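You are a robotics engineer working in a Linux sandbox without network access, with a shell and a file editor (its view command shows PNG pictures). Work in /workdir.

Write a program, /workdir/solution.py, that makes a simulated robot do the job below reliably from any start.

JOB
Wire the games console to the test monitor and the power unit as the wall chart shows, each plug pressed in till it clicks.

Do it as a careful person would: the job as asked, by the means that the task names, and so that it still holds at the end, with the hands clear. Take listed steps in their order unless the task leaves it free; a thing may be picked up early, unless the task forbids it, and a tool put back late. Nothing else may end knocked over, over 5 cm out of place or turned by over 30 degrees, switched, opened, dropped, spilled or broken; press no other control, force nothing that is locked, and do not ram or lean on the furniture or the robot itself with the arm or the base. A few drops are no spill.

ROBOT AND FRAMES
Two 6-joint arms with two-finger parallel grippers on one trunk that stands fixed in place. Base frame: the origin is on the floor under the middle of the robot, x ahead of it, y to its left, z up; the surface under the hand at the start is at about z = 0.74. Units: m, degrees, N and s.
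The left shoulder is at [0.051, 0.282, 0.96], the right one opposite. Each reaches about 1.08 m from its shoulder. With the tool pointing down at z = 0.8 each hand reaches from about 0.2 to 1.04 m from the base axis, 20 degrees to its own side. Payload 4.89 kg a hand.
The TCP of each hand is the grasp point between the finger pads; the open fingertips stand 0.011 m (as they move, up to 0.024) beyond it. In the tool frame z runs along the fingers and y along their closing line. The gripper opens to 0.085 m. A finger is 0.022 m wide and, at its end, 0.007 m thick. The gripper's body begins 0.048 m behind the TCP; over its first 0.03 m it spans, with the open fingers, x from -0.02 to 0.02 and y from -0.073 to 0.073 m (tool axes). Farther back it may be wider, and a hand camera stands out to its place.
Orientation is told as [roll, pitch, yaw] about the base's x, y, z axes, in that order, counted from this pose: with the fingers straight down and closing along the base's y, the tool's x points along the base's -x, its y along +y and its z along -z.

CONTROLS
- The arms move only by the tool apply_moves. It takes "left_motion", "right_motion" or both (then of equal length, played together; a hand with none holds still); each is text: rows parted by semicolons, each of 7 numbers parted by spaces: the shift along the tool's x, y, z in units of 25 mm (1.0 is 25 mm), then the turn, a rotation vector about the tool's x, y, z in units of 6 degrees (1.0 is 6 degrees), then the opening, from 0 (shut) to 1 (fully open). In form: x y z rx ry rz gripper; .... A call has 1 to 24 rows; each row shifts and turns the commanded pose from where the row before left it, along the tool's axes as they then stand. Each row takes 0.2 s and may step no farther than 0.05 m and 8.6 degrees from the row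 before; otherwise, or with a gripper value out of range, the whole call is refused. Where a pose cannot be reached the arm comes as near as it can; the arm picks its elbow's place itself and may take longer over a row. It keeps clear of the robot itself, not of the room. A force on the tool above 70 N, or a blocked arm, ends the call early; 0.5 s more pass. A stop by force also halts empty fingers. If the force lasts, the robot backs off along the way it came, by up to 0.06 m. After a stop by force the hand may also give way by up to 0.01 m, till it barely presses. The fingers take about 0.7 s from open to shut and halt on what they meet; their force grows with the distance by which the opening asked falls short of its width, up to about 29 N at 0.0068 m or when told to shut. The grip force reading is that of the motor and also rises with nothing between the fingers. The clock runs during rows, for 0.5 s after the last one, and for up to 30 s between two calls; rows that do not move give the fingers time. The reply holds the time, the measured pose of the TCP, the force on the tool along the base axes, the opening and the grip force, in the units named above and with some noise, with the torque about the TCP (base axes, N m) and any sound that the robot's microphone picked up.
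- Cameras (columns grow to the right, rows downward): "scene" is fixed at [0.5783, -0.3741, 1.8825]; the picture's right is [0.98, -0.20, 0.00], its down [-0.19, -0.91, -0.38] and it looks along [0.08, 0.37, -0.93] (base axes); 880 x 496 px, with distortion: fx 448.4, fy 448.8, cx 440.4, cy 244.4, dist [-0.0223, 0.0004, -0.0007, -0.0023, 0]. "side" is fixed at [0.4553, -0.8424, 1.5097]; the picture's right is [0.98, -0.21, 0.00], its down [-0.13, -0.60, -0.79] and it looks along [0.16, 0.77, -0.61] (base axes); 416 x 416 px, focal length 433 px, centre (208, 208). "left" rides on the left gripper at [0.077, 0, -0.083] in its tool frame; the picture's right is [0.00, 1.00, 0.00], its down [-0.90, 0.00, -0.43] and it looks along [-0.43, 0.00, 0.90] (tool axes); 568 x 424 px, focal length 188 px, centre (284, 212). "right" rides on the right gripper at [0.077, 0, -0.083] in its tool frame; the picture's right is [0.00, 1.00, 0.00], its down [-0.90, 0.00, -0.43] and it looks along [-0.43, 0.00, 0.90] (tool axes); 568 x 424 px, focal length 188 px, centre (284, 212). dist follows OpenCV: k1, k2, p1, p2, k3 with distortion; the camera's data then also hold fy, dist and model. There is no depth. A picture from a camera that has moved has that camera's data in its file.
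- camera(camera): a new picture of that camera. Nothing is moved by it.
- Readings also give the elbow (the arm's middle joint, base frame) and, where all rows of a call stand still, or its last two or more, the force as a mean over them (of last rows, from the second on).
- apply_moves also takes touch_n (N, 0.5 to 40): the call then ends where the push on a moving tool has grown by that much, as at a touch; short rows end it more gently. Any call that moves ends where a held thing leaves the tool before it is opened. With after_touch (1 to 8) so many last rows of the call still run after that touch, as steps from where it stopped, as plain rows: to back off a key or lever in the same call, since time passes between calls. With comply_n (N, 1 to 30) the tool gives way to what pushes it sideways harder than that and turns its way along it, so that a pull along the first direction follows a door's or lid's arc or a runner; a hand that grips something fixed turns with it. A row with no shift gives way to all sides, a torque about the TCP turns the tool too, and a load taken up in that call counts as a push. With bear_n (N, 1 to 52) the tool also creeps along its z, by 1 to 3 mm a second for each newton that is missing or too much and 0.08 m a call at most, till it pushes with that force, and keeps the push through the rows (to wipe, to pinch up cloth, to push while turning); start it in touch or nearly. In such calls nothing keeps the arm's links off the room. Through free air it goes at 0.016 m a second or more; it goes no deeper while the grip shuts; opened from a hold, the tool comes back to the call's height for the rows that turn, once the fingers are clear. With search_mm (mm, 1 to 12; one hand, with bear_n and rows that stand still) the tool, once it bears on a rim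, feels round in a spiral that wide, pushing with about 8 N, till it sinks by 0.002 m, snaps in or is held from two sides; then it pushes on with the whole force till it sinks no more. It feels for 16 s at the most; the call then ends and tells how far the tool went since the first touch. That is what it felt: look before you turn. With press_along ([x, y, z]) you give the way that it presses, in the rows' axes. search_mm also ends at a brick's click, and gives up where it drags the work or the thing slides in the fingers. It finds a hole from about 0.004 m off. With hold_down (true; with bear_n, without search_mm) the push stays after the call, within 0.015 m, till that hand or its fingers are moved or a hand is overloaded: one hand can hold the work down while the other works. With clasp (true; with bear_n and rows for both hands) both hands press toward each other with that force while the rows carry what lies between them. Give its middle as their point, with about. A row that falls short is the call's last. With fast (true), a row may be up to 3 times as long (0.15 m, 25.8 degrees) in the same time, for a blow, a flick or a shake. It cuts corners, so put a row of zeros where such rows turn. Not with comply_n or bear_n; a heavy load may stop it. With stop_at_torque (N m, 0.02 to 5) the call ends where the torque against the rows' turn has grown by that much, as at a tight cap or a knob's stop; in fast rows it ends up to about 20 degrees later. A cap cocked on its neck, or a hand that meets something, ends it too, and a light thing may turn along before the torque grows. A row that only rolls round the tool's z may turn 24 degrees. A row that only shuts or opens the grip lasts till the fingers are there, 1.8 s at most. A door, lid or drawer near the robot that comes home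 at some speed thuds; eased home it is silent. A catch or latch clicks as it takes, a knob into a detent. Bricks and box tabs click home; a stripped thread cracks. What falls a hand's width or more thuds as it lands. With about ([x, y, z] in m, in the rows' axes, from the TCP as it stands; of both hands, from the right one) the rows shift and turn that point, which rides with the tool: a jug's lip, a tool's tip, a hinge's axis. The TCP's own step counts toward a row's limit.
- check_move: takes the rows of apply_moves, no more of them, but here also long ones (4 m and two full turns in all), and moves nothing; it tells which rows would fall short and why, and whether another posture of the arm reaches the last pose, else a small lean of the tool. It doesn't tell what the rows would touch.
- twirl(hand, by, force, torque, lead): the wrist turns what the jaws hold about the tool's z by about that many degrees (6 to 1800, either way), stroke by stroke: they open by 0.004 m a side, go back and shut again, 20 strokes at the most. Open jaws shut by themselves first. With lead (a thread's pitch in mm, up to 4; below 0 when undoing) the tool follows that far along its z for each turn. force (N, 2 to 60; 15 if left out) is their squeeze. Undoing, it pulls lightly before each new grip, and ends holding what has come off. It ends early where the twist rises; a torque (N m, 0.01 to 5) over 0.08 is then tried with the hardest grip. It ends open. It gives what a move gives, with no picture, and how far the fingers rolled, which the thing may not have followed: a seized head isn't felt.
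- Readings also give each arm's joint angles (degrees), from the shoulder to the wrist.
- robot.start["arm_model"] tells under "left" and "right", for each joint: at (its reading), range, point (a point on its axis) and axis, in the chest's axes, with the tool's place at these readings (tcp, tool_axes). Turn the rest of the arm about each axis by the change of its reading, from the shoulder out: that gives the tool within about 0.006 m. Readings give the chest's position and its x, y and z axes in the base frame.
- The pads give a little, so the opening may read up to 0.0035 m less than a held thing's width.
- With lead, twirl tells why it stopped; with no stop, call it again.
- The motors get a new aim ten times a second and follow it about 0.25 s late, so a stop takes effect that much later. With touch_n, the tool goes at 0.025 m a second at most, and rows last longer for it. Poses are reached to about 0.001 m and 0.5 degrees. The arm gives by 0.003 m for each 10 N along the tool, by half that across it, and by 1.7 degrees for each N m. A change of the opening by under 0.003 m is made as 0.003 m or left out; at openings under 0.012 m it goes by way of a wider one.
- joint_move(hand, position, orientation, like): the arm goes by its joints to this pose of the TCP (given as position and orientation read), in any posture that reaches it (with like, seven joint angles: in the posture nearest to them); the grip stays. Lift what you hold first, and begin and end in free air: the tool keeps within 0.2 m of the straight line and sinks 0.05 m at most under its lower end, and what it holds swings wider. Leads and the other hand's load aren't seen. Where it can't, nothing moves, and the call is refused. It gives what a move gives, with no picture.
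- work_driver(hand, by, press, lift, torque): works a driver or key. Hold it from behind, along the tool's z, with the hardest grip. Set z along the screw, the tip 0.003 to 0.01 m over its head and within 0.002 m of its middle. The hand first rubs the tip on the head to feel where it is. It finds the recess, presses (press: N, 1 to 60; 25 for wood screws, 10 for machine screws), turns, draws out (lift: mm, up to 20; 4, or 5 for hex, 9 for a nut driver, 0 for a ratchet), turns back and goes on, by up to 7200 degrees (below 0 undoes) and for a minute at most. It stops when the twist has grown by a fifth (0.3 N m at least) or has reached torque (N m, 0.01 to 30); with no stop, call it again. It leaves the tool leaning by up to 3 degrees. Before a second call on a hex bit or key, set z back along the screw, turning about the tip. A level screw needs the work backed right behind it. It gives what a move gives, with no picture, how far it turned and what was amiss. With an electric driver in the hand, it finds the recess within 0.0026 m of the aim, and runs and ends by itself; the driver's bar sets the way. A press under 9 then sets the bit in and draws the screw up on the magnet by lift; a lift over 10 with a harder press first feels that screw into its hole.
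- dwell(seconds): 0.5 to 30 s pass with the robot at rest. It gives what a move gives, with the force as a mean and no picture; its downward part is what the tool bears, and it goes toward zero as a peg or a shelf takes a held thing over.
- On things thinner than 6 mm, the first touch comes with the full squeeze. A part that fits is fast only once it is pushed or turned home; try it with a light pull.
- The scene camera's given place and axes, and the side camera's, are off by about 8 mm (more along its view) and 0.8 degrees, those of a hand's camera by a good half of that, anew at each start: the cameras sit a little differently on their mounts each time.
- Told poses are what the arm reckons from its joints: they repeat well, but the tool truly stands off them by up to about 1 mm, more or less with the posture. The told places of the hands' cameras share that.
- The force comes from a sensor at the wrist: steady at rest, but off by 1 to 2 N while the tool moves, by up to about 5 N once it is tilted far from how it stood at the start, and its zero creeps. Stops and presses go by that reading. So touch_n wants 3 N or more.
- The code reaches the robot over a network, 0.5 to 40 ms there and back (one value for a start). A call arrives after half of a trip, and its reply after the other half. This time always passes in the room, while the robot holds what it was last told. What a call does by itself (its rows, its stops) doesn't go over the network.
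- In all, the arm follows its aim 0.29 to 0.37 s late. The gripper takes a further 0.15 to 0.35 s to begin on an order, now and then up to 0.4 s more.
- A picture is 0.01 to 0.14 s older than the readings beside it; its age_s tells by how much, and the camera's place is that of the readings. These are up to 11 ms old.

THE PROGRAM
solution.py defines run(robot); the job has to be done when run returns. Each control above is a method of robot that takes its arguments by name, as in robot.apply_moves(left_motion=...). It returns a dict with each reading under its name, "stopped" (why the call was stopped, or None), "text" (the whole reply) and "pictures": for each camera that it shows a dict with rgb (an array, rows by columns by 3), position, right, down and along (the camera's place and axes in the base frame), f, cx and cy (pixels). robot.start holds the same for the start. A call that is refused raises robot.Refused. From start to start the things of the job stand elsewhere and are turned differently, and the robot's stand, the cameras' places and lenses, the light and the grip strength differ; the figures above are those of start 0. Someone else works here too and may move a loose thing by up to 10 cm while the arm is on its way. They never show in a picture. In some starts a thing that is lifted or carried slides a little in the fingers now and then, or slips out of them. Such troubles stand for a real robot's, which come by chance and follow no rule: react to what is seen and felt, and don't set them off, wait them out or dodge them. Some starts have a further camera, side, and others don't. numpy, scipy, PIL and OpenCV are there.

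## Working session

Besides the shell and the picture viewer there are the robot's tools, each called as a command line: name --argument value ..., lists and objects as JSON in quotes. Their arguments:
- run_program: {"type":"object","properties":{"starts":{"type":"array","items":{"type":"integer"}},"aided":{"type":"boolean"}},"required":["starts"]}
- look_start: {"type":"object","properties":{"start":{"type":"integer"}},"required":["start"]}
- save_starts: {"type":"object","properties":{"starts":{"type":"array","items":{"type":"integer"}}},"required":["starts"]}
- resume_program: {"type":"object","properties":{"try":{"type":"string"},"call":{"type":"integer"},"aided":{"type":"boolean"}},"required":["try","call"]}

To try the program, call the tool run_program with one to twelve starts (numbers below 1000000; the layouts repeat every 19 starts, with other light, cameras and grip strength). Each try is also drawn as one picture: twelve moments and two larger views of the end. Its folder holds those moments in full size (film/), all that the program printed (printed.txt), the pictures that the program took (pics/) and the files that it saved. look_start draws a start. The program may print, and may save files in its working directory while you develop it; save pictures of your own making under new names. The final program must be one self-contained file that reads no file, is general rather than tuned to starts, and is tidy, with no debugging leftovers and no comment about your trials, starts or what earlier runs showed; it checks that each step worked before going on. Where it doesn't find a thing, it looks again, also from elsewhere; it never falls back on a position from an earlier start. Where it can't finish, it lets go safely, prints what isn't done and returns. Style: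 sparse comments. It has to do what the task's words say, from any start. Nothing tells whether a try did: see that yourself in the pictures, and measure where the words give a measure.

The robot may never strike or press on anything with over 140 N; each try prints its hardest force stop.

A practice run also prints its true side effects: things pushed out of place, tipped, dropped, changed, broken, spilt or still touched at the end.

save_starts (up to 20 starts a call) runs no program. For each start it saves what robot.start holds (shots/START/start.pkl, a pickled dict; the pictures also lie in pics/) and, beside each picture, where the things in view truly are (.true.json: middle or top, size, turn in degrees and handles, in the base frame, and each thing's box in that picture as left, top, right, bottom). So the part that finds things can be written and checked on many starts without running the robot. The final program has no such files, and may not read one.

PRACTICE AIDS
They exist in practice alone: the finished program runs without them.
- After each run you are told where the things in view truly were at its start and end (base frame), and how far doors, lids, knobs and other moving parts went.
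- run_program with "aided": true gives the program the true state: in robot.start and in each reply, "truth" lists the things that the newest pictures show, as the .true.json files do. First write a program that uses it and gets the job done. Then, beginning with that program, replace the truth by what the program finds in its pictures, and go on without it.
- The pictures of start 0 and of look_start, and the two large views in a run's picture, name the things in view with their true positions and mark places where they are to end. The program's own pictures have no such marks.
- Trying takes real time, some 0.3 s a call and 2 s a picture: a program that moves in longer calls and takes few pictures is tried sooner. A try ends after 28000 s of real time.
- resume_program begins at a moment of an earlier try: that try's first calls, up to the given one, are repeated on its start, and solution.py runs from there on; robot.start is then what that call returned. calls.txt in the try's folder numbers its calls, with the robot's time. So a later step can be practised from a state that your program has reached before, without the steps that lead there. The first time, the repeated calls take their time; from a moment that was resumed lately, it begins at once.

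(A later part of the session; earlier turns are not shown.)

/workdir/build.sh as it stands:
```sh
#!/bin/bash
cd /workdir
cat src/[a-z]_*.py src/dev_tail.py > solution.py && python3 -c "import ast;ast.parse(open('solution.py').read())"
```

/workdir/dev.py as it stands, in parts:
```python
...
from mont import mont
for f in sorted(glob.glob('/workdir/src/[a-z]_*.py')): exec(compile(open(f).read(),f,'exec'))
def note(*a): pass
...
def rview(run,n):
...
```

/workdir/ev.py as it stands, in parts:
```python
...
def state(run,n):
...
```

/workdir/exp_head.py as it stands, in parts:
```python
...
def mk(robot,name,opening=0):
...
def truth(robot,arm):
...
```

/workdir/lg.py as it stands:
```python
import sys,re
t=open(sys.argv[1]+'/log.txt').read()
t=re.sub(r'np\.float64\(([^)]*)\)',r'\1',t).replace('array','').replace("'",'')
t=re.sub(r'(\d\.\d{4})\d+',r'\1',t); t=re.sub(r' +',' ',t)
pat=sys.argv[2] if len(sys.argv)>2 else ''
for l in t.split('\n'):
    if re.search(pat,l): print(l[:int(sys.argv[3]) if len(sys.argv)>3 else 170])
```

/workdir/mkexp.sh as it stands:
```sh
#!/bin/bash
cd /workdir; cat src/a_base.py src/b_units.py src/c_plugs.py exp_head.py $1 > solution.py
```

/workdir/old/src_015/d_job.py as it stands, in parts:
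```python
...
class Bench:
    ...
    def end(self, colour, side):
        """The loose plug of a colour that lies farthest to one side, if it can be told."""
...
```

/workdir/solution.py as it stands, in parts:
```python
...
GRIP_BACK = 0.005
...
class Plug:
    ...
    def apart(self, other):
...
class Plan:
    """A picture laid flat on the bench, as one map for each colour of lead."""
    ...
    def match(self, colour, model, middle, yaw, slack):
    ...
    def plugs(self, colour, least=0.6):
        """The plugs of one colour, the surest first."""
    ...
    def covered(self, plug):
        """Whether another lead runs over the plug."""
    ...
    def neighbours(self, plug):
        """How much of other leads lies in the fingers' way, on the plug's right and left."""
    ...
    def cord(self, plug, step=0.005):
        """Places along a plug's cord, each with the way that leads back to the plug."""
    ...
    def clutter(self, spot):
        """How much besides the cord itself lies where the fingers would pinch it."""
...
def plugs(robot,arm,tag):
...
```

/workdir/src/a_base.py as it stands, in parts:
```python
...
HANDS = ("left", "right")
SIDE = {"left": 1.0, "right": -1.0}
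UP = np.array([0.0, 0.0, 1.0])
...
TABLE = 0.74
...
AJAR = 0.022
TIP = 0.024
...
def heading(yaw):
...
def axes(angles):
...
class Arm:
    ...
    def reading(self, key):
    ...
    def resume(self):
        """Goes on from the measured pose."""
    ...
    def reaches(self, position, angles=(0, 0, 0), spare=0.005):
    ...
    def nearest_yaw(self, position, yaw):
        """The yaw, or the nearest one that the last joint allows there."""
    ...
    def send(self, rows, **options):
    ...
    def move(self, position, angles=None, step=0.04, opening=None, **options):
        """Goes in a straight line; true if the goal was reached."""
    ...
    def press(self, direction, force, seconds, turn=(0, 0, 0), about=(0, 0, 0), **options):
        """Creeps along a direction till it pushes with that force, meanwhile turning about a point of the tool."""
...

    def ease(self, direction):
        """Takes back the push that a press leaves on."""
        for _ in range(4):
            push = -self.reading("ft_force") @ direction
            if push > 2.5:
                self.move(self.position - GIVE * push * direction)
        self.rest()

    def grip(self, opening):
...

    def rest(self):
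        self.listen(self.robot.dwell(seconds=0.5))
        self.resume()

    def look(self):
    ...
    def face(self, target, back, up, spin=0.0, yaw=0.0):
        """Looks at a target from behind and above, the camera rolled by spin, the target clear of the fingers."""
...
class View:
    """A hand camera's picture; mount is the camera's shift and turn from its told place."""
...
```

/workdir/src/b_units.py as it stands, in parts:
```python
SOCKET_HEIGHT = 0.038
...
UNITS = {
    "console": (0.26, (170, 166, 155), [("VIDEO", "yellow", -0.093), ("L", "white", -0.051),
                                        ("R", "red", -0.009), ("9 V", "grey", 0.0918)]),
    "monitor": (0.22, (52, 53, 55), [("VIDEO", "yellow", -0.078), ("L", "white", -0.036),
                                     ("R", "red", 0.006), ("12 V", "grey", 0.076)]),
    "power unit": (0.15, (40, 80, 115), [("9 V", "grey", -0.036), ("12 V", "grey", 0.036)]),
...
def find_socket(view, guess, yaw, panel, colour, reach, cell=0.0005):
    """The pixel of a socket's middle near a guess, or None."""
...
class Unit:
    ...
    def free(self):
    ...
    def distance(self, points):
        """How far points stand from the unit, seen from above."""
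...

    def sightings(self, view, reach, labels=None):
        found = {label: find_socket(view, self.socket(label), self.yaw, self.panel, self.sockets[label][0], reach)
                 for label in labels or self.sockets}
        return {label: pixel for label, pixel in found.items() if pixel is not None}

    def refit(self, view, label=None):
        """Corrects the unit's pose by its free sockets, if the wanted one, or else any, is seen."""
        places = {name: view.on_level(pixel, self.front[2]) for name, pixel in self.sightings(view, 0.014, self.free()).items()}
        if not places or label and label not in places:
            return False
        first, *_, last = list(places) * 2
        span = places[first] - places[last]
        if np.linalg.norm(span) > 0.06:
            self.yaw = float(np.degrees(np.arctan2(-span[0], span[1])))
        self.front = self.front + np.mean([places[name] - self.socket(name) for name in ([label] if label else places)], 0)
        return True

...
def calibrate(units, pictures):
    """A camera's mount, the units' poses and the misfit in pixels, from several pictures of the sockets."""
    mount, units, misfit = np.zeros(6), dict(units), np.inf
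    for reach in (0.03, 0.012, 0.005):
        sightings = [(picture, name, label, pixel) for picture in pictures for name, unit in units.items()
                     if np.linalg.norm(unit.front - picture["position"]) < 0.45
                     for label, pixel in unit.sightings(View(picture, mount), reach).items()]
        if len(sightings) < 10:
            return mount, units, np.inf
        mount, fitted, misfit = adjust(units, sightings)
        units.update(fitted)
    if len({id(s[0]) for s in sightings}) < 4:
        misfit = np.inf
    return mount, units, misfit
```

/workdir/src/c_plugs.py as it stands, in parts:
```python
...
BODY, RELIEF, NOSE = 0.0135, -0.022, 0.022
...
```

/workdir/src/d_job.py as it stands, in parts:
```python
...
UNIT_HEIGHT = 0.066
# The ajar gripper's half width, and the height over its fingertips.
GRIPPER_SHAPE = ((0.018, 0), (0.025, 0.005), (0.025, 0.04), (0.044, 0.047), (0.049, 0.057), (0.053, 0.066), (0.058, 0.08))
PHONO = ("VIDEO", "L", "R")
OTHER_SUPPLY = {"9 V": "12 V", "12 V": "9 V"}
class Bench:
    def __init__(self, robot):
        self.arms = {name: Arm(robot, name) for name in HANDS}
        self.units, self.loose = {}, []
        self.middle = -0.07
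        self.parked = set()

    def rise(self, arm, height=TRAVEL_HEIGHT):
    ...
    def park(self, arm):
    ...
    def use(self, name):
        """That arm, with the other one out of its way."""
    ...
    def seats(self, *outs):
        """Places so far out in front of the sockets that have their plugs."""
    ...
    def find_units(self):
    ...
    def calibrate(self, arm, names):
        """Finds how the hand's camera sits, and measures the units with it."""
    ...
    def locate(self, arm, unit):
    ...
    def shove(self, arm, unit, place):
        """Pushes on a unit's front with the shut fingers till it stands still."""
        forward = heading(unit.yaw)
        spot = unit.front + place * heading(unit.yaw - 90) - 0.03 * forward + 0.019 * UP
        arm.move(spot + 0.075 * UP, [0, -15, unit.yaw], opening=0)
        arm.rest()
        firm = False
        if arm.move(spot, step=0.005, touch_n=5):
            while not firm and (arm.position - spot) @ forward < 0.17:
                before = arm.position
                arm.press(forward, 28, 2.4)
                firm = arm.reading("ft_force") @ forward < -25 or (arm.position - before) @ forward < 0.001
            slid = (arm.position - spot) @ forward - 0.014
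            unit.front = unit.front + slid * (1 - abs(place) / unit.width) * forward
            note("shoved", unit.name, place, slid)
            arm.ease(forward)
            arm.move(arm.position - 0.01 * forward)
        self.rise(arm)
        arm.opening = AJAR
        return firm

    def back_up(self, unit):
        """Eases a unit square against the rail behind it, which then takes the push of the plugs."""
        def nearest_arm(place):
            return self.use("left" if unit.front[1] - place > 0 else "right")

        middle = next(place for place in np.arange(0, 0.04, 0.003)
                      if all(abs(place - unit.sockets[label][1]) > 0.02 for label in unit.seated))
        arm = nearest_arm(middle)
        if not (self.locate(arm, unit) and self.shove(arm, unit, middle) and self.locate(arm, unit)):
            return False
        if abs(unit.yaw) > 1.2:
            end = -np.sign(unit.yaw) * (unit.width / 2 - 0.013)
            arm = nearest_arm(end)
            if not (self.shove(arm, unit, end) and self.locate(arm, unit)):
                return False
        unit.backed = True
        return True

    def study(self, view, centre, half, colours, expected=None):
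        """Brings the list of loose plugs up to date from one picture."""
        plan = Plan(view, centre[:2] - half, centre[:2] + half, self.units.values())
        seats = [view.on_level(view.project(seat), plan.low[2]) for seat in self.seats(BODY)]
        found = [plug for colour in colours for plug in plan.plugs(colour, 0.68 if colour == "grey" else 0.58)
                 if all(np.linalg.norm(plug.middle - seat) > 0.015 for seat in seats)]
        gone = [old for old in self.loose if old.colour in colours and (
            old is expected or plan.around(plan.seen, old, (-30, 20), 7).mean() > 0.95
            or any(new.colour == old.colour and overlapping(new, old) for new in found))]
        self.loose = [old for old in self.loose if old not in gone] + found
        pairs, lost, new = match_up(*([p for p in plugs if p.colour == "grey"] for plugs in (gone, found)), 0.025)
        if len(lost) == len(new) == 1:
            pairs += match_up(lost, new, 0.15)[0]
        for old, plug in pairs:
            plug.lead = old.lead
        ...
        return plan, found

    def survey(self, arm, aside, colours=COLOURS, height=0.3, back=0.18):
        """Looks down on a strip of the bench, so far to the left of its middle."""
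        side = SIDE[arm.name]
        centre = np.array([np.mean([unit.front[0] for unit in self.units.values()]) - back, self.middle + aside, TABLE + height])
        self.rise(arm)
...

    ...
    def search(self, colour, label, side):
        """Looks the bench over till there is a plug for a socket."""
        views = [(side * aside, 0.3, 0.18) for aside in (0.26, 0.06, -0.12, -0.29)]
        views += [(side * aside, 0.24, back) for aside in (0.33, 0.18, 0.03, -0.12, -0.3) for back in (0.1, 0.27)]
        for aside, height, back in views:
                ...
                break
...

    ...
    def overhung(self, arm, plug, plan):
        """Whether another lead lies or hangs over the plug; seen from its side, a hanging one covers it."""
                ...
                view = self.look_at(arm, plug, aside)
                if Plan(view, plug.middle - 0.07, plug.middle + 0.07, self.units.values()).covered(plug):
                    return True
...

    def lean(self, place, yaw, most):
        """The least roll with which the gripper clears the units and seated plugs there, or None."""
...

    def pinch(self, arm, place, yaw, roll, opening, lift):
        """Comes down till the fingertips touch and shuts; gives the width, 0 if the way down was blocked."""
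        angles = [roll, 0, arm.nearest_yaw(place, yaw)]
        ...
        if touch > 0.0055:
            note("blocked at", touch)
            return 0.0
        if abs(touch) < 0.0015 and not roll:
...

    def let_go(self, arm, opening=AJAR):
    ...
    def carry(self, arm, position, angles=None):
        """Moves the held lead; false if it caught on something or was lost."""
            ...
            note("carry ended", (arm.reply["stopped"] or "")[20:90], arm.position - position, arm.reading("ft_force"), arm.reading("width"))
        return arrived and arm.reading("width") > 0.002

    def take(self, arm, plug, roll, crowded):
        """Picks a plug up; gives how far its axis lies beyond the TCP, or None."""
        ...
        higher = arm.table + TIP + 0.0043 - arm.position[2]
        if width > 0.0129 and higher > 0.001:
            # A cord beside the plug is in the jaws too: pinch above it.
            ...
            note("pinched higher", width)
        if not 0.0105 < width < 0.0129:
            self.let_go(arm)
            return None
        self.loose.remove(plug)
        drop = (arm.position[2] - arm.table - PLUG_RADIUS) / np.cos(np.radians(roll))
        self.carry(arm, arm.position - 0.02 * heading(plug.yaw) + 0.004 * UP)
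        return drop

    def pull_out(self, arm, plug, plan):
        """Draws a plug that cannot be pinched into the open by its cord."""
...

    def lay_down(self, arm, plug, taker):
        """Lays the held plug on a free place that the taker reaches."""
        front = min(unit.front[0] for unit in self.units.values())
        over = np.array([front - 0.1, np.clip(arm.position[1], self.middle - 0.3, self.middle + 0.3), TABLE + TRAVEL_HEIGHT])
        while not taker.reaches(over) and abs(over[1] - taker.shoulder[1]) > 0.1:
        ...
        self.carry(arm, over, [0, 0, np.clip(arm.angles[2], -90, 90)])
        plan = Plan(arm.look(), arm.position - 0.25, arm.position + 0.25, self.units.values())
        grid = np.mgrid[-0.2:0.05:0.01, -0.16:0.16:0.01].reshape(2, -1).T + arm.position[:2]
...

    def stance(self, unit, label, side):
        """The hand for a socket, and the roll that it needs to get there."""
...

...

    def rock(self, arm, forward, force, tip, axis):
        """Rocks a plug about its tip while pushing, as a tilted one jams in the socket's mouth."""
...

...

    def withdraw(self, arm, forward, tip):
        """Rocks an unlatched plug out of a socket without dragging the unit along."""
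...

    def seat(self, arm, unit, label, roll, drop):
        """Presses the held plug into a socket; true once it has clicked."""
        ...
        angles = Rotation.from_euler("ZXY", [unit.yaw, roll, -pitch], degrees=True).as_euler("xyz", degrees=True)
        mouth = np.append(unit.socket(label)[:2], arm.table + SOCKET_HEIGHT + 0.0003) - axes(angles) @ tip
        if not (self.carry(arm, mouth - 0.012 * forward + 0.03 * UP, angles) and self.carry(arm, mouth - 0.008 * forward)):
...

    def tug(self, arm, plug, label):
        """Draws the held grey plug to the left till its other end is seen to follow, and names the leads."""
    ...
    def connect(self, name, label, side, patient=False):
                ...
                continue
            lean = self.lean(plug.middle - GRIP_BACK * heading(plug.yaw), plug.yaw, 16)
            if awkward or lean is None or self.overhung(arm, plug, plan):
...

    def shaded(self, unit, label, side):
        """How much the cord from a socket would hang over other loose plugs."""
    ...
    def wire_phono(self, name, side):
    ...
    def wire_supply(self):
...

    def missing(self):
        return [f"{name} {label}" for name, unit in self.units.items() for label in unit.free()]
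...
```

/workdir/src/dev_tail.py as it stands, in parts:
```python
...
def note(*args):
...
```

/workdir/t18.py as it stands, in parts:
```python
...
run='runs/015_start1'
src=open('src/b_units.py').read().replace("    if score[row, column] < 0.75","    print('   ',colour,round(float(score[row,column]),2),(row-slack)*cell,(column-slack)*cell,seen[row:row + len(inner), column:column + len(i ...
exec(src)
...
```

resume_program --try "020_start8" --call 99 --aided true

```text
start 8: the program ran to its end; ended at 196 s after 19 calls; force stops 0; side effects: none; picture: runs/021_start8/film.png
truly, at the start (base frame, m): yellow phono lead middle [0.835, -0.022, 0.743]; yellow phono plug middle [0.801, 0.237, 0.746], turned -173.0 degrees; yellow phono plug middle [0.885, -0.278, 0.746], turned -168.0 degrees; white phono lead middle [0.797, -0.077, 0.743]; white phono plug middle [0.774, 0.183, 0.746], turned -175.0 degrees; white phono plug middle [0.822, -0.336, 0.746], turned -175.0 degrees; red phono lead middle [0.592, -0.022, 0.743]; red phono plug middle [0.594, 0.239, 0.746], turned -180.0 degrees; red phono plug middle [0.594, -0.282, 0.746], turned -180.0 degrees; grey supply lead middle [0.866, -0.085, 0.743]; grey supply plug middle [0.876, 0.176, 0.746], turned 178.0 degrees; grey supply plug middle [0.859, -0.347, 0.746], turned 180.0 degrees; grey supply lead middle [0.667, -0.191, 0.743]; grey supply plug middle [0.629, 0.068, 0.746], turned -171.0 degrees; grey supply plug middle [0.707, -0.449, 0.746], turned -171.0 degrees
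truly, at the end (base frame, m): yellow phono lead middle [0.831, -0.02, 0.743]; yellow phono plug middle [0.8, 0.239, 0.746], turned 180.0 degrees; yellow phono plug middle [0.88, -0.276, 0.746], turned -170.0 degrees; white phono lead middle [0.796, -0.077, 0.743]; white phono plug middle [0.774, 0.183, 0.746], turned -175.0 degrees; white phono plug middle [0.822, -0.336, 0.746], turned -172.0 degrees; red phono lead middle [0.592, -0.022, 0.743]; red phono plug middle [0.594, 0.239, 0.746], turned -180.0 degrees; red phono plug middle [0.594, -0.282, 0.746], turned -180.0 degrees; grey supply lead middle [0.844, -0.084, 0.743]; grey supply plug middle [0.818, 0.176, 0.746], turned -180.0 degrees; grey supply plug middle [0.859, -0.344, 0.746], turned 177.0 degrees; grey supply lead middle [0.667, -0.191, 0.743]; grey supply plug middle [0.629, 0.068, 0.746], turned -171.0 degrees; grey supply plug middle [0.707, -0.449, 0.746], turned -171.0 degrees; games console middle [1.006, 0.109, 0.802], turned -90.0 degrees
over [ 0.9 -0.3  0.9] [ 0.2 -0.7 -0.3] [('y', [0.885, -0.278], -168.0), ('w', [0.822, -0.336], -175.0), ('g', [0.859, -0.347], 180.0)]
touch 0.012399999999999987
end [ 0.8 -0.3  0. ] [ 1.8 -0.2  2.8] None
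after [ 0.8 -0.3  0.8] [ 0.1 -0.9 -0.7] [('y', [0.88, -0.278], -170.0), ('w', [0.822, -0.336], -172.0), ('g', [0.859, -0.347], 180.0)]
over [0.9 0.1 0.9] [0.2 0.7 0.1] [('y', [0.801, 0.237], -173.0), ('w', [0.774, 0.183], -175.0), ('g', [0.876, 0.176], 178.0)]
touch 0.004599999999999958
end [0.8 0.1 0. ] [2.5 0.7 3.1] None
after [0.8 0.1 0.8] [ 0.2  1.1 -1.1] [('y', [0.8, 0.239], 180.0), ('w', [0.774, 0.183], -175.0), ('g', [0.818, 0.176], -180.0)]
```

```bash
cd /workdir
python3 - <<'E'
p='src/d_job.py'; s=open(p).read()
def sub(a,b,new):
    global s
    i=s.index(a); j=s.index(b,i) if b else len(s)
    s=s[:i]+new+s[j:]
def rep(a,b):
    global s
    assert s.count(a)==1,(a,s.count(a)); s=s.replace(a,b)
sub("# The ajar gripper's half width","PHONO =",'''# The ajar gripper's half sizes along the tool's x and y, and the height over its fingertips.
GRIPPER_SHAPE = ((0.011, 0.018, 0), (0.012, 0.025, 0.005), (0.014, 0.025, 0.04), (0.02, 0.044, 0.047),
                 (0.02, 0.049, 0.057), (0.02, 0.053, 0.066), (0.02, 0.058, 0.08))
''')
rep('''        self.units, self.loose = {}, []
        self.middle = -0.07
''','''        self.units, self.loose, self.duds = {}, [], []
        self.middle, self.rail = -0.07, np.inf
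''')
rep('''        firm = False
        if arm.move(spot, step=0.005, touch_n=5):
''','''        if arm.move(spot, step=0.005, touch_n=5):
            firm = False
''')
rep('''        arm.opening = AJAR
        return firm
''','''        arm.opening = AJAR
''')
sub("    def back_up(self","    def study(",'''    def back_up(self, unit):
        """Eases a unit square against the rail behind it, which takes the push of the plugs; false if it isn't found."""
        def nearest_arm(place):
            return self.use("left" if unit.front[1] - place > 0 else "right")

        def shoved(place):
            self.shove(nearest_arm(place), unit, place)
            return self.locate(nearest_arm(place), unit)

        gap = np.mean([place for _, place in unit.sockets.values()][-2:]) if unit.seated else 0.0
        found = self.locate(nearest_arm(gap), unit)
        if found and unit.front[0] < self.rail - 0.003:
            found = shoved(gap)
        if found and abs(unit.yaw) > 1.2:
            found = shoved(-np.sign(unit.yaw) * (unit.width / 2 - 0.013))
        unit.backed = found
        return found

''')
rep("plan = Plan(view, centre[:2] - half, centre[:2] + half, self.units.values())","plan = Plan(view, centre, half, self)")
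rep('''                 if all(np.linalg.norm(plug.middle - seat) > 0.015 for seat in seats)]
''','''                 if all(np.linalg.norm(plug.middle - seat) > 0.015 for seat in seats)
                 and not any(dud.colour == colour and dud.apart(plug) < 0.015 and plug.score < SURE for dud in self.duds)]
''')
rep('PHONO = (','SURE = 0.78\nPHONO = (')
rep("centre = np.array([np.mean([unit.front[0] for unit in self.units.values()]) - back, self.middle + aside, TABLE + height])","centre = np.array([self.rail - back, self.middle + aside, TABLE + height])")
rep('''for aside in (0.26, 0.06, -0.12, -0.29)]
        views += [(side * aside, 0.24, back) for aside in (0.33, 0.18, 0.03, -0.12, -0.3) for back in (0.1, 0.27)]''',
'''for aside in (0.29, 0.45, 0.1, -0.1, -0.29, -0.45)]
        views += [(side * aside, 0.24, back) for aside in (0.5, 0.35, 0.2, 0.05, -0.1, -0.3) for back in (0.1, 0.27)]''')
rep("Plan(view, plug.middle - 0.07, plug.middle + 0.07, self.units.values())","Plan(view, plug.middle, 0.09, self)")
sub("    def lean(self","    def pinch(",'''    def clears(self, place, angles, opening=AJAR):
        """Whether the gripper, its fingertips at a place on the bench, keeps off the units and the seated plugs."""
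        shape = np.array([(a * x, b * (y - (AJAR - opening) / 2), -z) for a in (-1, 0, 1) for b in (-1, 0, 1) for x, y, z in GRIPPER_SHAPE])
        points = np.append(place[:2], TABLE) + shape @ axes(angles).T
        points = points[points[:, 2] < TABLE + UNIT_HEIGHT + 0.003]
        low = points[points[:, 2] < TABLE + SOCKET_HEIGHT + 0.012]
        return (all(unit.distance(points).min() > 0.003 for unit in self.units.values())
                and all(np.linalg.norm((low - seat)[:, :2], axis=1).min() > 0.012 for seat in self.seats(0.005, 0.02, 0.035)))

    def lean(self, plug):
        """The least roll with which the gripper gets at a plug, or None."""
        place = plug.middle - GRIP_BACK * heading(plug.yaw)
        return next((roll for roll in sorted(range(-16, 17, 4), key=abs) if self.clears(place, [roll, 0, plug.yaw])), None)

''')
rep("gives the width, 0 if the way down was blocked","gives the width, or infinity if the way down was blocked")
rep('''            note("blocked at", touch)
            return 0.0''','''            note("blocked at", touch)
            return np.inf''')
rep("if width > 0.0129 and higher > 0.001:","if 0.0129 < width < AJAR and higher > 0.001:")
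rep('''        if not 0.0105 < width < 0.0129:
            self.let_go(arm)
''','''        if not 0.0105 < width < 0.0129:
            self.let_go(arm)
            if width < 0.008 and plug.score < SURE:
                self.loose.remove(plug)
                self.duds.append(plug)
''')
sub("    def pull_out(self","    def lay_down(",'''    def pull_out(self, arm, plug, plan, buried):
        """Drags a plug that cannot be pinched into the open, with the shut fingertips pressed on its cord."""
        holds = [(plan.clutter(spot) + (2 if buried else 10) * i + 5 * k, spot, spot.middle - (back, 0, 0), [0, pitch, yaw])
                 for i, spot in enumerate(plan.cord(plug)[2:])
                 for k, (pitch, yaw, back) in enumerate(((0, arm.nearest_yaw(spot.middle, spot.yaw), 0), (-10, 0, 0), (-10, 0, 0.006)))]
        holds = [hold for hold in holds if self.clears(*hold[2:], opening=0) and arm.reaches(hold[2] + TIP * UP, hold[3])]
        if not holds:
            note("no place on the cord")
            return False
        cost, spot, place, angles = min(holds, key=lambda hold: hold[0])
        note("pulling out", plug.colour, "at", spot.middle, angles, "cost", cost, "of", len(holds), "buried", buried)
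        away = max(0, 0.085 - min(unit.distance(end.middle) for unit in self.units.values() for end in (plug, spot)))
        shift = -(min(spot.apart(plug), 0.1) * buried + 0.012) * heading(spot.yaw) - (away, 0, 0)
        floor = np.append(place[:2], arm.table) - TIP * axes(angles)[:, 2]
        arm.move(floor + 0.08 * UP, angles, opening=0)
        arm.rest()
        if arm.move(floor + 0.014 * UP, step=0.005, touch_n=5):
            arm.move(floor - 0.004 * UP, step=0.002, touch_n=3)
        pressed = arm.position[2] - floor[2] < 0.011
        note("on the cord", arm.position[2] - floor[2])
        if pressed:
            arm.smear(shift, 4)
            plug.middle, plug.yaw = spot.middle + shift + spot.apart(plug) * heading(spot.yaw), spot.yaw
        self.rise(arm)
        arm.opening = AJAR
        return pressed

''')
rep('''        front = min(unit.front[0] for unit in self.units.values())
''','''        front = min(unit.front[0] for unit in self.units.values())
''')
rep("Plan(arm.look(), arm.position - 0.25, arm.position + 0.25, self.units.values())","Plan(arm.look(), arm.position, 0.25, self)")
sub("    def rock(self","    def withdraw(",'''    def rock(self, arm, forward, tip, axis):
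        """Rocks a plug about its tip while pushing, as a tilted one jams in the socket's mouth."""
        for turn in (3, 3, -6, -3, -3, 6):
            if not arm.clicked and arm.has_plug():
                arm.press(forward, 24, 1.0, turn * np.array(axis), tip)

    def push_home(self, arm, forward, tip, mouth):
        """Works a plug that touches the socket in, with no more force than it takes; false if it finds no hole."""
        touch, angles = arm.position, arm.angles

        def sunk():
            return (arm.position - touch) @ forward

        def feel_round():
            arm.ease(forward)
            arm.move(touch - 0.001 * forward, angles)
            arm.press(forward, 20, 0.8, about=tip, search_mm=5)
            note("searched", "travel", ((arm.position - touch) * 1000).round(1), arm.clicked, (arm.reply["stopped"] or "")[30:90])

        arm.press(forward, 15, 1.2)
        note("pressed", "travel", ((arm.position - touch) * 1000).round(1), arm.clicked, arm.reading("ft_force"))
        on_rim = sunk() < 0.0007 and (arm.position - mouth) @ forward < 0.002
        for axis in ((0, 1, 0), (0, 0, 1), (0, 1, 0)):
            if on_rim and not arm.clicked:
                feel_round()
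                if sunk() < 0.0015:
                    return False
            if not arm.clicked and arm.has_plug():
                arm.press(forward, 27, 1.4)
                note("harder", "travel", ((arm.position - touch) * 1000).round(1), arm.clicked, arm.reading("ft_force"))
            if not arm.clicked:
                self.rock(arm, forward, tip, axis)
                note("rocked", "travel", ((arm.position - touch) * 1000).round(1), arm.clicked, arm.reading("orientation"))
            on_rim = sunk() < 0.0015
        return not on_rim

    def thumb_home(self, arm, socket, angles, tip):
        """Pushes on the shoulder of a plug that is part way in, the fingers loosely round its strain relief."""
        forward, left = heading(angles[2]), heading(angles[2] + 90)
        arm.ease(forward)
        socket = socket + ((arm.position + axes(arm.angles) @ tip - socket) @ left) * left
        behind = socket - 0.05 * forward - 0.014 * axes(angles)[:, 2]
        arm.grip(AJAR)
        if arm.move(behind, angles, step=0.004, touch_n=6):
            arm.grip(0.007)
            arm.move(behind + 0.018 * forward, step=0.001, touch_n=5)
            for force in (30, 38, 47):
                if not arm.clicked:
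                    arm.press(forward, force, 1.4)
                    note("thumbed", force, ((arm.position - behind) * 1000).round(1), arm.clicked, arm.reading("width"))
            arm.ease(forward)
        if not arm.clicked:
            arm.grip(0)

''')
sub('''        mouth = np.append(unit.socket''',"    def tug(",'''        socket = np.append(unit.socket(label)[:2], arm.table + SOCKET_HEIGHT + 0.0003)
        mouth = socket - axes(angles) @ tip
        if not (self.carry(arm, mouth - 0.012 * forward + 0.03 * UP, angles) and self.carry(arm, mouth - 0.008 * forward)):
            return False
        arm.rest()
        arm.clicked = False
        arm.move(mouth - 0.006 * forward, angles)
        entered = False
        if arm.has_plug() and not arm.move(mouth + 0.012 * forward, step=0.001, touch_n=4):
            note("touch", ((arm.position - mouth) * 1000).round(1))
            entered = self.push_home(arm, forward, tip, mouth)
            if entered and not arm.clicked:
                self.thumb_home(arm, socket, [roll, 0, unit.yaw], tip)
        arm.ease(forward)
        if arm.clicked or not self.withdraw(arm, forward, tip) and entered:
            self.let_go(arm)
            unit.seated.add(label)
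            return True
        note("withdrawn")
        unit.backed = False
        return False

''')
sub('''            lean = self.lean(plug.middle''',"    def shaded(",'''            lean = self.lean(plug)
            if lean is None:
                if not self.pull_out(arm, plug, plan, awkward or plan.covered(plug)):
                    break
                continue
            if awkward or self.overhung(arm, plug, plan):
                if patient:
                    break
                awkward = False
                if self.pull_out(arm, plug, plan, True):
                    continue
            drop = self.take(arm, plug, lean, max(plan.neighbours(plug)) > 25)
            if drop is None:
                awkward = plug in self.loose
                continue
            known = colour != "grey" or plug.lead == label or arm.name == "left" and self.tug(arm, plug, label)
            if not (known and arm.name == hand and drop < TIP - 0.001 and self.seat(arm, unit, label, roll, drop)):
                self.put_away(arm, plug, self.arms[hand if known else "left"])
        return label in unit.seated

''')
rep('''    def stance(self''','''    def put_away(self, arm, plug, taker):
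        arm.rest()
        if arm.reading("width") > 0.0015:
            self.lay_down(arm, plug, taker)
        else:
            note("LOST")
            self.let_go(arm)

    def stance(self''')
sub("    def missing(",None,'''    def review(self):
        """Looks at all the sockets, and counts those that show their hole as free again."""
        for unit in sorted(self.units.values(), key=lambda u: -u.front[1]):
            arm = self.use("left" if unit.front[1] > 0 else "right")
            self.rise(arm, 0.15)
            arm.face(unit.front, 0.2, 0.22)
            empty = unit.sightings(arm.look(), 0.008, unit.seated)
            note("review", unit.name, list(empty))
            unit.seated -= set(empty)

    def missing(self):
        return [f"{name} {label}" for name, unit in self.units.items() for label in unit.free()]

    def prepare(self):
        """Finds and measures the units and sets them against the rail; false if that fails."""
        if not (self.find_units() and self.calibrate(self.use("left"), ("console", "monitor"))
                and self.calibrate(self.use("right"), ("monitor", "power unit"))):
            return False
        for name in ("power unit", "monitor", "console"):
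            self.back_up(self.units[name])
        self.rail = max(unit.front[0] for unit in self.units.values())
        return True

    def wire(self):
        """The inner sockets go first, so that no cord hangs over the plugs that are still loose."""
        self.duds = []
        for hand in HANDS:
            for aside in (0.14, 0.29):
                self.survey(self.use(hand), SIDE[hand] * aside)
        self.wire_phono("monitor", -1)
        self.wire_supply()
        self.wire_phono("console", 1)
        self.review()


def run(robot):
    bench = Bench(robot)
    if bench.prepare():
        for _ in range(3):
            if bench.missing():
                bench.wire()
    for arm in bench.arms.values():
        bench.park(arm)
    print("missing", bench.missing())
''')
open(p,'w').write(s)

p='src/a_base.py'; s=open(p).read()
rep('''    def ease(self''','''    def smear(self, shift, force):
        """Slides over the bench while bearing down on it."""
        rows = self.rows(self.position + shift, self.angles, 0.004)
        for first in range(0, len(rows), 24):
            if self.send(rows[first:first + 24], bear_n=force, press_along=[float(v) for v in axes(self.angles).T @ -UP]):
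                break
        self.resume()

    def ease(self''')
rep('''    def rest(self):''','''    def has_plug(self):
        return self.reading("width") > 0.009

    def rest(self):''')
open(p,'w').write(s)

p='src/b_units.py'; s=open(p).read()
rep('''    def sightings(self, view, reach, labels=None):
        found = {label: find_socket(view, self.socket(label), self.yaw, self.panel, self.sockets[label][0], reach)
                 for label in labels or self.sockets}''','''    def sightings(self, view, reach, labels):
        found = {label: find_socket(view, self.socket(label), self.yaw, self.panel, self.sockets[label][0], reach) for label in labels}''')
rep("unit.sightings(View(picture, mount), reach)","unit.sightings(View(picture, mount), reach, unit.sockets)")
rep('''        if not places or label and label not in places:
            return False
''','''        # A socket could be mistaken for another of its colour, so those have to be seen together.
        colours = {self.sockets[name][0] for name in [*places, label] if name}
        if not places or any(name not in places and self.sockets[name][0] in colours for name in self.free()):
            return False
''')
open(p,'w').write(s)
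E
sed -i 's/> 1400/> 1900/' src/dev_tail.py; ./build.sh; python3 -m pyflakes solution.py 2>&1 | head
cat > t21.py <<'E'
from ev import *
# seated sockets must not show as open; PSU twins seen together from the sight pose
for run in sorted(glob.glob('runs/020*')):
    log=open(run+'/log.txt').read(); seated={k:set() for k in UNITS}; out=[]
    for l in log.split('\n'):
        m=re.match(r'\[(\d+) \S+ socket (console|monitor|power unit) (.*?) \[',l); k=re.match(r'\[(\d+) \S+ located (.*?) \[',l)
        if m: cur=m
        if 'snap' in l: seated[cur[2]].add(cur[3])
        q=m or k
        if q and int(q[1])>100:
            n=int(q[1]); u=state(run,n).units[q[2]]; v=rview(run,n)
            f=u.sightings(v,0.008,seated[q[2]])
            if f: out.append((n,q[2],'OPEN',list(f)))
            if m and q[2]=='power unit' and not seated[q[2]]: out.append((n,list(u.sightings(v,0.014,u.sockets))))
    print(run,out)
E
python3 t21.py
```

```text
python3.13: No module named pyflakes
runs/020_start0 [(283, ['9 V', '12 V'])]
runs/020_start1 [(244, ['9 V', '12 V'])]
runs/020_start17 [(314, ['9 V', '12 V'])]
runs/020_start2 [(271, ['9 V', '12 V'])]
runs/020_start4 [(383, ['9 V', '12 V'])]
runs/020_start8 [(246, ['9 V', '12 V'])]
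```

```bash
cd /workdir && python3 lg.py runs/020_start0 '^\[2(0|1)[0-9] ' 150; python3 lg.py runs/020_start0 'pinched' 150 | head -3; cat > e3.py <<'E'
def note(*a): print(*a)
def run(robot):
    mk(robot,'right')
    b=Bench(robot); arm=b.arms['right']; arm.opening=0
    b.thumb_home(arm,np.array([0.8017,-0.0,0.7783]),[0,0,0],np.array([-0.027,0,0.02]))
    print(truth(robot,arm)); b.let_go(arm); print(arm.clicked)
E
cat src/a_base.py src/b_units.py src/c_plugs.py src/d_job.py exp_head.py e3.py > solution.py
```

```text
[202 355s] socket monitor VIDEO [0.8007 0.0132 0.7771] [0.0857 0.0412 0. ] -0.1
[202 355s] held drop 0.0195 [-24.2198 0. 20.1804] 3.0000
[207 366s] touch [-0. 0.4 -0.8]
[208 368s] pressed travel [3.3 0.2 0.3] False [-21.5 -3.4 3.7]
[209 370s] harder 22 travel [3.3 0.2 0.3] False [-21.5 -2.9 3.7]
[211 373s] heard: : snap
[211 373s] rocked travel [9.1 0.3 2.3] True [-0.5 3.6 -0.3]
[218 384s] == console 9 V left -0.0 by left
[138 219s] pinched roll 0 touch 0.0000 width 0.0115 table 0.7400
[166 277s] pinched roll 0 touch -0.0003 width 0.0115 table 0.7397
[194 335s] pinched roll 0 touch 0.0001 width 0.0115 table 0.7398
```

resume_program --try "020_start0" --call 208 --aided true

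```text
start 0: the program ran to its end; ended at 394 s after 19 calls; force stops 0; side effects: none; picture: runs/022_start0/film.png
truly, at the start (base frame, m): yellow phono lead middle [0.664, 0.064, 0.743]; yellow phono plug middle [0.64, 0.323, 0.746], turned -175.0 degrees; yellow phono plug middle [0.688, -0.196, 0.746], turned -175.0 degrees; white phono lead middle [0.6, -0.061, 0.743]; white phono plug middle [0.629, 0.197, 0.746], turned 176.0 degrees; white phono plug middle [0.55, -0.315, 0.746], turned 168.0 degrees; red phono lead middle [0.517, -0.018, 0.743]; red phono plug middle [0.565, 0.237, 0.746], turned 166.0 degrees; red phono plug middle [0.477, -0.276, 0.746], turned 170.0 degrees; grey supply lead middle [0.659, -0.13, 0.743]; grey supply plug middle [0.639, 0.131, 0.746], turned -174.0 degrees; grey supply plug middle [0.678, -0.391, 0.746], turned -176.0 degrees; grey supply lead middle [0.595, -0.138, 0.743]; grey supply plug middle [0.569, 0.12, 0.746], turned 179.0 degrees; grey supply plug middle [0.635, -0.396, 0.746], turned -180.0 degrees; games console middle [0.872, 0.216, 0.802], turned -84.0 degrees
truly, at the end (base frame, m): yellow phono lead middle [0.662, 0.122, 0.75]; yellow phono plug middle [0.64, 0.364, 0.746], turned -174.0 degrees; yellow phono plug middle [0.788, 0.014, 0.777], turned -89.0 degrees; white phono lead middle [0.656, 0.038, 0.752]; white phono plug middle [0.623, 0.27, 0.746], turned 179.0 degrees; white phono plug middle [0.791, -0.028, 0.778], turned -89.0 degrees; red phono lead middle [0.614, 0.074, 0.752]; red phono plug middle [0.578, 0.298, 0.746], turned 158.0 degrees; red phono plug middle [0.791, -0.07, 0.778], turned -90.0 degrees; grey supply lead middle [0.658, -0.13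, 0.742]; grey supply plug middle [0.638, 0.131, 0.746], turned -177.0 degrees; grey supply plug middle [0.678, -0.391, 0.746], turned -176.0 degrees; grey supply lead middle [0.594, -0.137, 0.743]; grey supply plug middle [0.566, 0.121, 0.746], turned 179.0 degrees; grey supply plug middle [0.635, -0.396, 0.746], turned -177.0 degrees; test monitor middle [0.906, -0.064, 0.864], turned -90.0 degrees
thumbed 30 [ 8.1  0.8 -0.1] False 0.0072
thumbed 38 [ 8.3  0.8 -0.1] False 0.0072
thumbed 47 [8.6 0.8 0. ] False 0.0072
[788  14 777] y-89 t94
False
```

```bash
cd /workdir && cat > ed.py <<'E'
class Ed:
    def __init__(s,p): s.p='/workdir/src/'+p; s.s=open(s.p).read()
    def sub(s,a,b,new):
        i=s.s.index(a); j=s.s.index(b,i) if b else len(s.s); s.s=s.s[:i]+new+s.s[j:]; s.w()
    def rep(s,a,b):
        assert s.s.count(a)==1,(a,s.s.count(a)); s.s=s.s.replace(a,b); s.w()
    def w(s): open(s.p,'w').write(s.s)
A,B,C,D=(Ed(p) for p in ('a_base.py','b_units.py','c_plugs.py','d_job.py'))
E
python3 - <<'E'
from ed import *
D.rep('''            if not arm.clicked and arm.has_plug():
                arm.press(forward, 24''','''            if not arm.clicked and arm.reading("width") > 0.002:
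                arm.press(forward, 24''')
D.sub("    def thumb_home(","    def withdraw(",'''    def thumb_home(self, arm, socket, angles, tip):
        """Takes a plug that is part way in by its strain relief, where the fingers cannot slide, and works it home."""
        forward, left = heading(angles[2]), heading(angles[2] + 90)
        arm.ease(forward)
        socket = socket + ((arm.position + axes(arm.angles) @ tip - socket) @ left) * left
        tip = np.array([-(0.011 + BODY + NOSE), 0, 0.014])
        behind = socket - 0.004 * forward - axes(angles) @ tip
        arm.grip(AJAR)
        if arm.move(behind, angles, step=0.004, touch_n=6):
            arm.grip(0.007)
            arm.move(behind + 0.016 * forward, step=0.001, touch_n=5)
        if arm.grip(0) > 0.002:
            for force, axis in ((28, (0, 1, 0)), (36, (0, 0, 1)), (47, (0, 1, 0)), (47, None)):
                if not arm.clicked:
                    arm.press(forward, force, 1.4)
                    note("thumbed", force, ((arm.position - behind) * 1000).round(1), arm.clicked, arm.reading("width"))
                    if axis:
                        self.rock(arm, forward, tip, axis)
        return tip

''')
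D.rep("                self.thumb_home(arm, socket","                tip = self.thumb_home(arm, socket")
E
cat src/a_base.py src/b_units.py src/c_plugs.py src/d_job.py exp_head.py e3.py > solution.py
```

```text
(no output)
```

resume_program --try "020_start0" --call 208 --aided true

```text
start 0: the program ran to its end; ended at 388 s after 14 calls; force stops 0; side effects: none; picture: runs/023_start0/film.png
truly, at the start (base frame, m): yellow phono lead middle [0.664, 0.064, 0.743]; yellow phono plug middle [0.64, 0.323, 0.746], turned -175.0 degrees; yellow phono plug middle [0.688, -0.196, 0.746], turned -175.0 degrees; white phono lead middle [0.6, -0.061, 0.743]; white phono plug middle [0.629, 0.197, 0.746], turned 176.0 degrees; white phono plug middle [0.55, -0.315, 0.746], turned 168.0 degrees; red phono lead middle [0.517, -0.018, 0.743]; red phono plug middle [0.565, 0.237, 0.746], turned 166.0 degrees; red phono plug middle [0.477, -0.276, 0.746], turned 170.0 degrees; grey supply lead middle [0.659, -0.13, 0.743]; grey supply plug middle [0.639, 0.131, 0.746], turned -174.0 degrees; grey supply plug middle [0.678, -0.391, 0.746], turned -176.0 degrees; grey supply lead middle [0.595, -0.138, 0.743]; grey supply plug middle [0.569, 0.12, 0.746], turned 179.0 degrees; grey supply plug middle [0.635, -0.396, 0.746], turned -180.0 degrees; games console middle [0.872, 0.216, 0.802], turned -84.0 degrees
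truly, at the end (base frame, m): yellow phono lead middle [0.663, 0.123, 0.752]; yellow phono plug middle [0.64, 0.364, 0.746], turned -174.0 degrees; yellow phono plug middle [0.791, 0.014, 0.778], turned -89.0 degrees; white phono lead middle [0.657, 0.038, 0.752]; white phono plug middle [0.623, 0.271, 0.746], turned 180.0 degrees; white phono plug middle [0.791, -0.028, 0.778], turned -89.0 degrees; red phono lead middle [0.614, 0.074, 0.752]; red phono plug middle [0.578, 0.298, 0.746], turned 159.0 degrees; red phono plug middle [0.791, -0.07, 0.778], turned -90.0 degrees; grey supply lead middle [0.658, -0.13, 0.742]; grey supply plug middle [0.638, 0.131, 0.746], turned -177.0 degrees; grey supply plug middle [0.678, -0.391, 0.746], turned -176.0 degrees; grey supply lead middle [0.594, -0.137, 0.743]; grey supply plug middle [0.566, 0.121, 0.746], turned 179.0 degrees; grey supply plug middle [0.635, -0.396, 0.746], turned -177.0 degrees; test monitor middle [0.906, -0.064, 0.864], turned -90.0 degrees
thumbed 28 [ 8.6  1.1 -0.1] False 0.0024
[791  14 778] y-89 t90
True
```

```bash
cd /workdir && python3 - <<'E'
from ed import *
D.rep('arm.reading("width") > 0.002:\n                arm.press','arm.holds():\n                arm.press')
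D.rep('        if arm.grip(0) > 0.002:\n','        arm.grip(0)\n        if arm.holds():\n')
D.rep('return arrived and arm.reading("width") > 0.002','return arrived and arm.holds()')
D.rep('if arm.reading("width") > 0.0015:','if arm.holds():')
A.rep('''    def has_plug(self):''','''    def holds(self):
        return self.reading("width") > 0.0015

    def has_plug(self):''')
E
./build.sh
```

```text
(no output)
```

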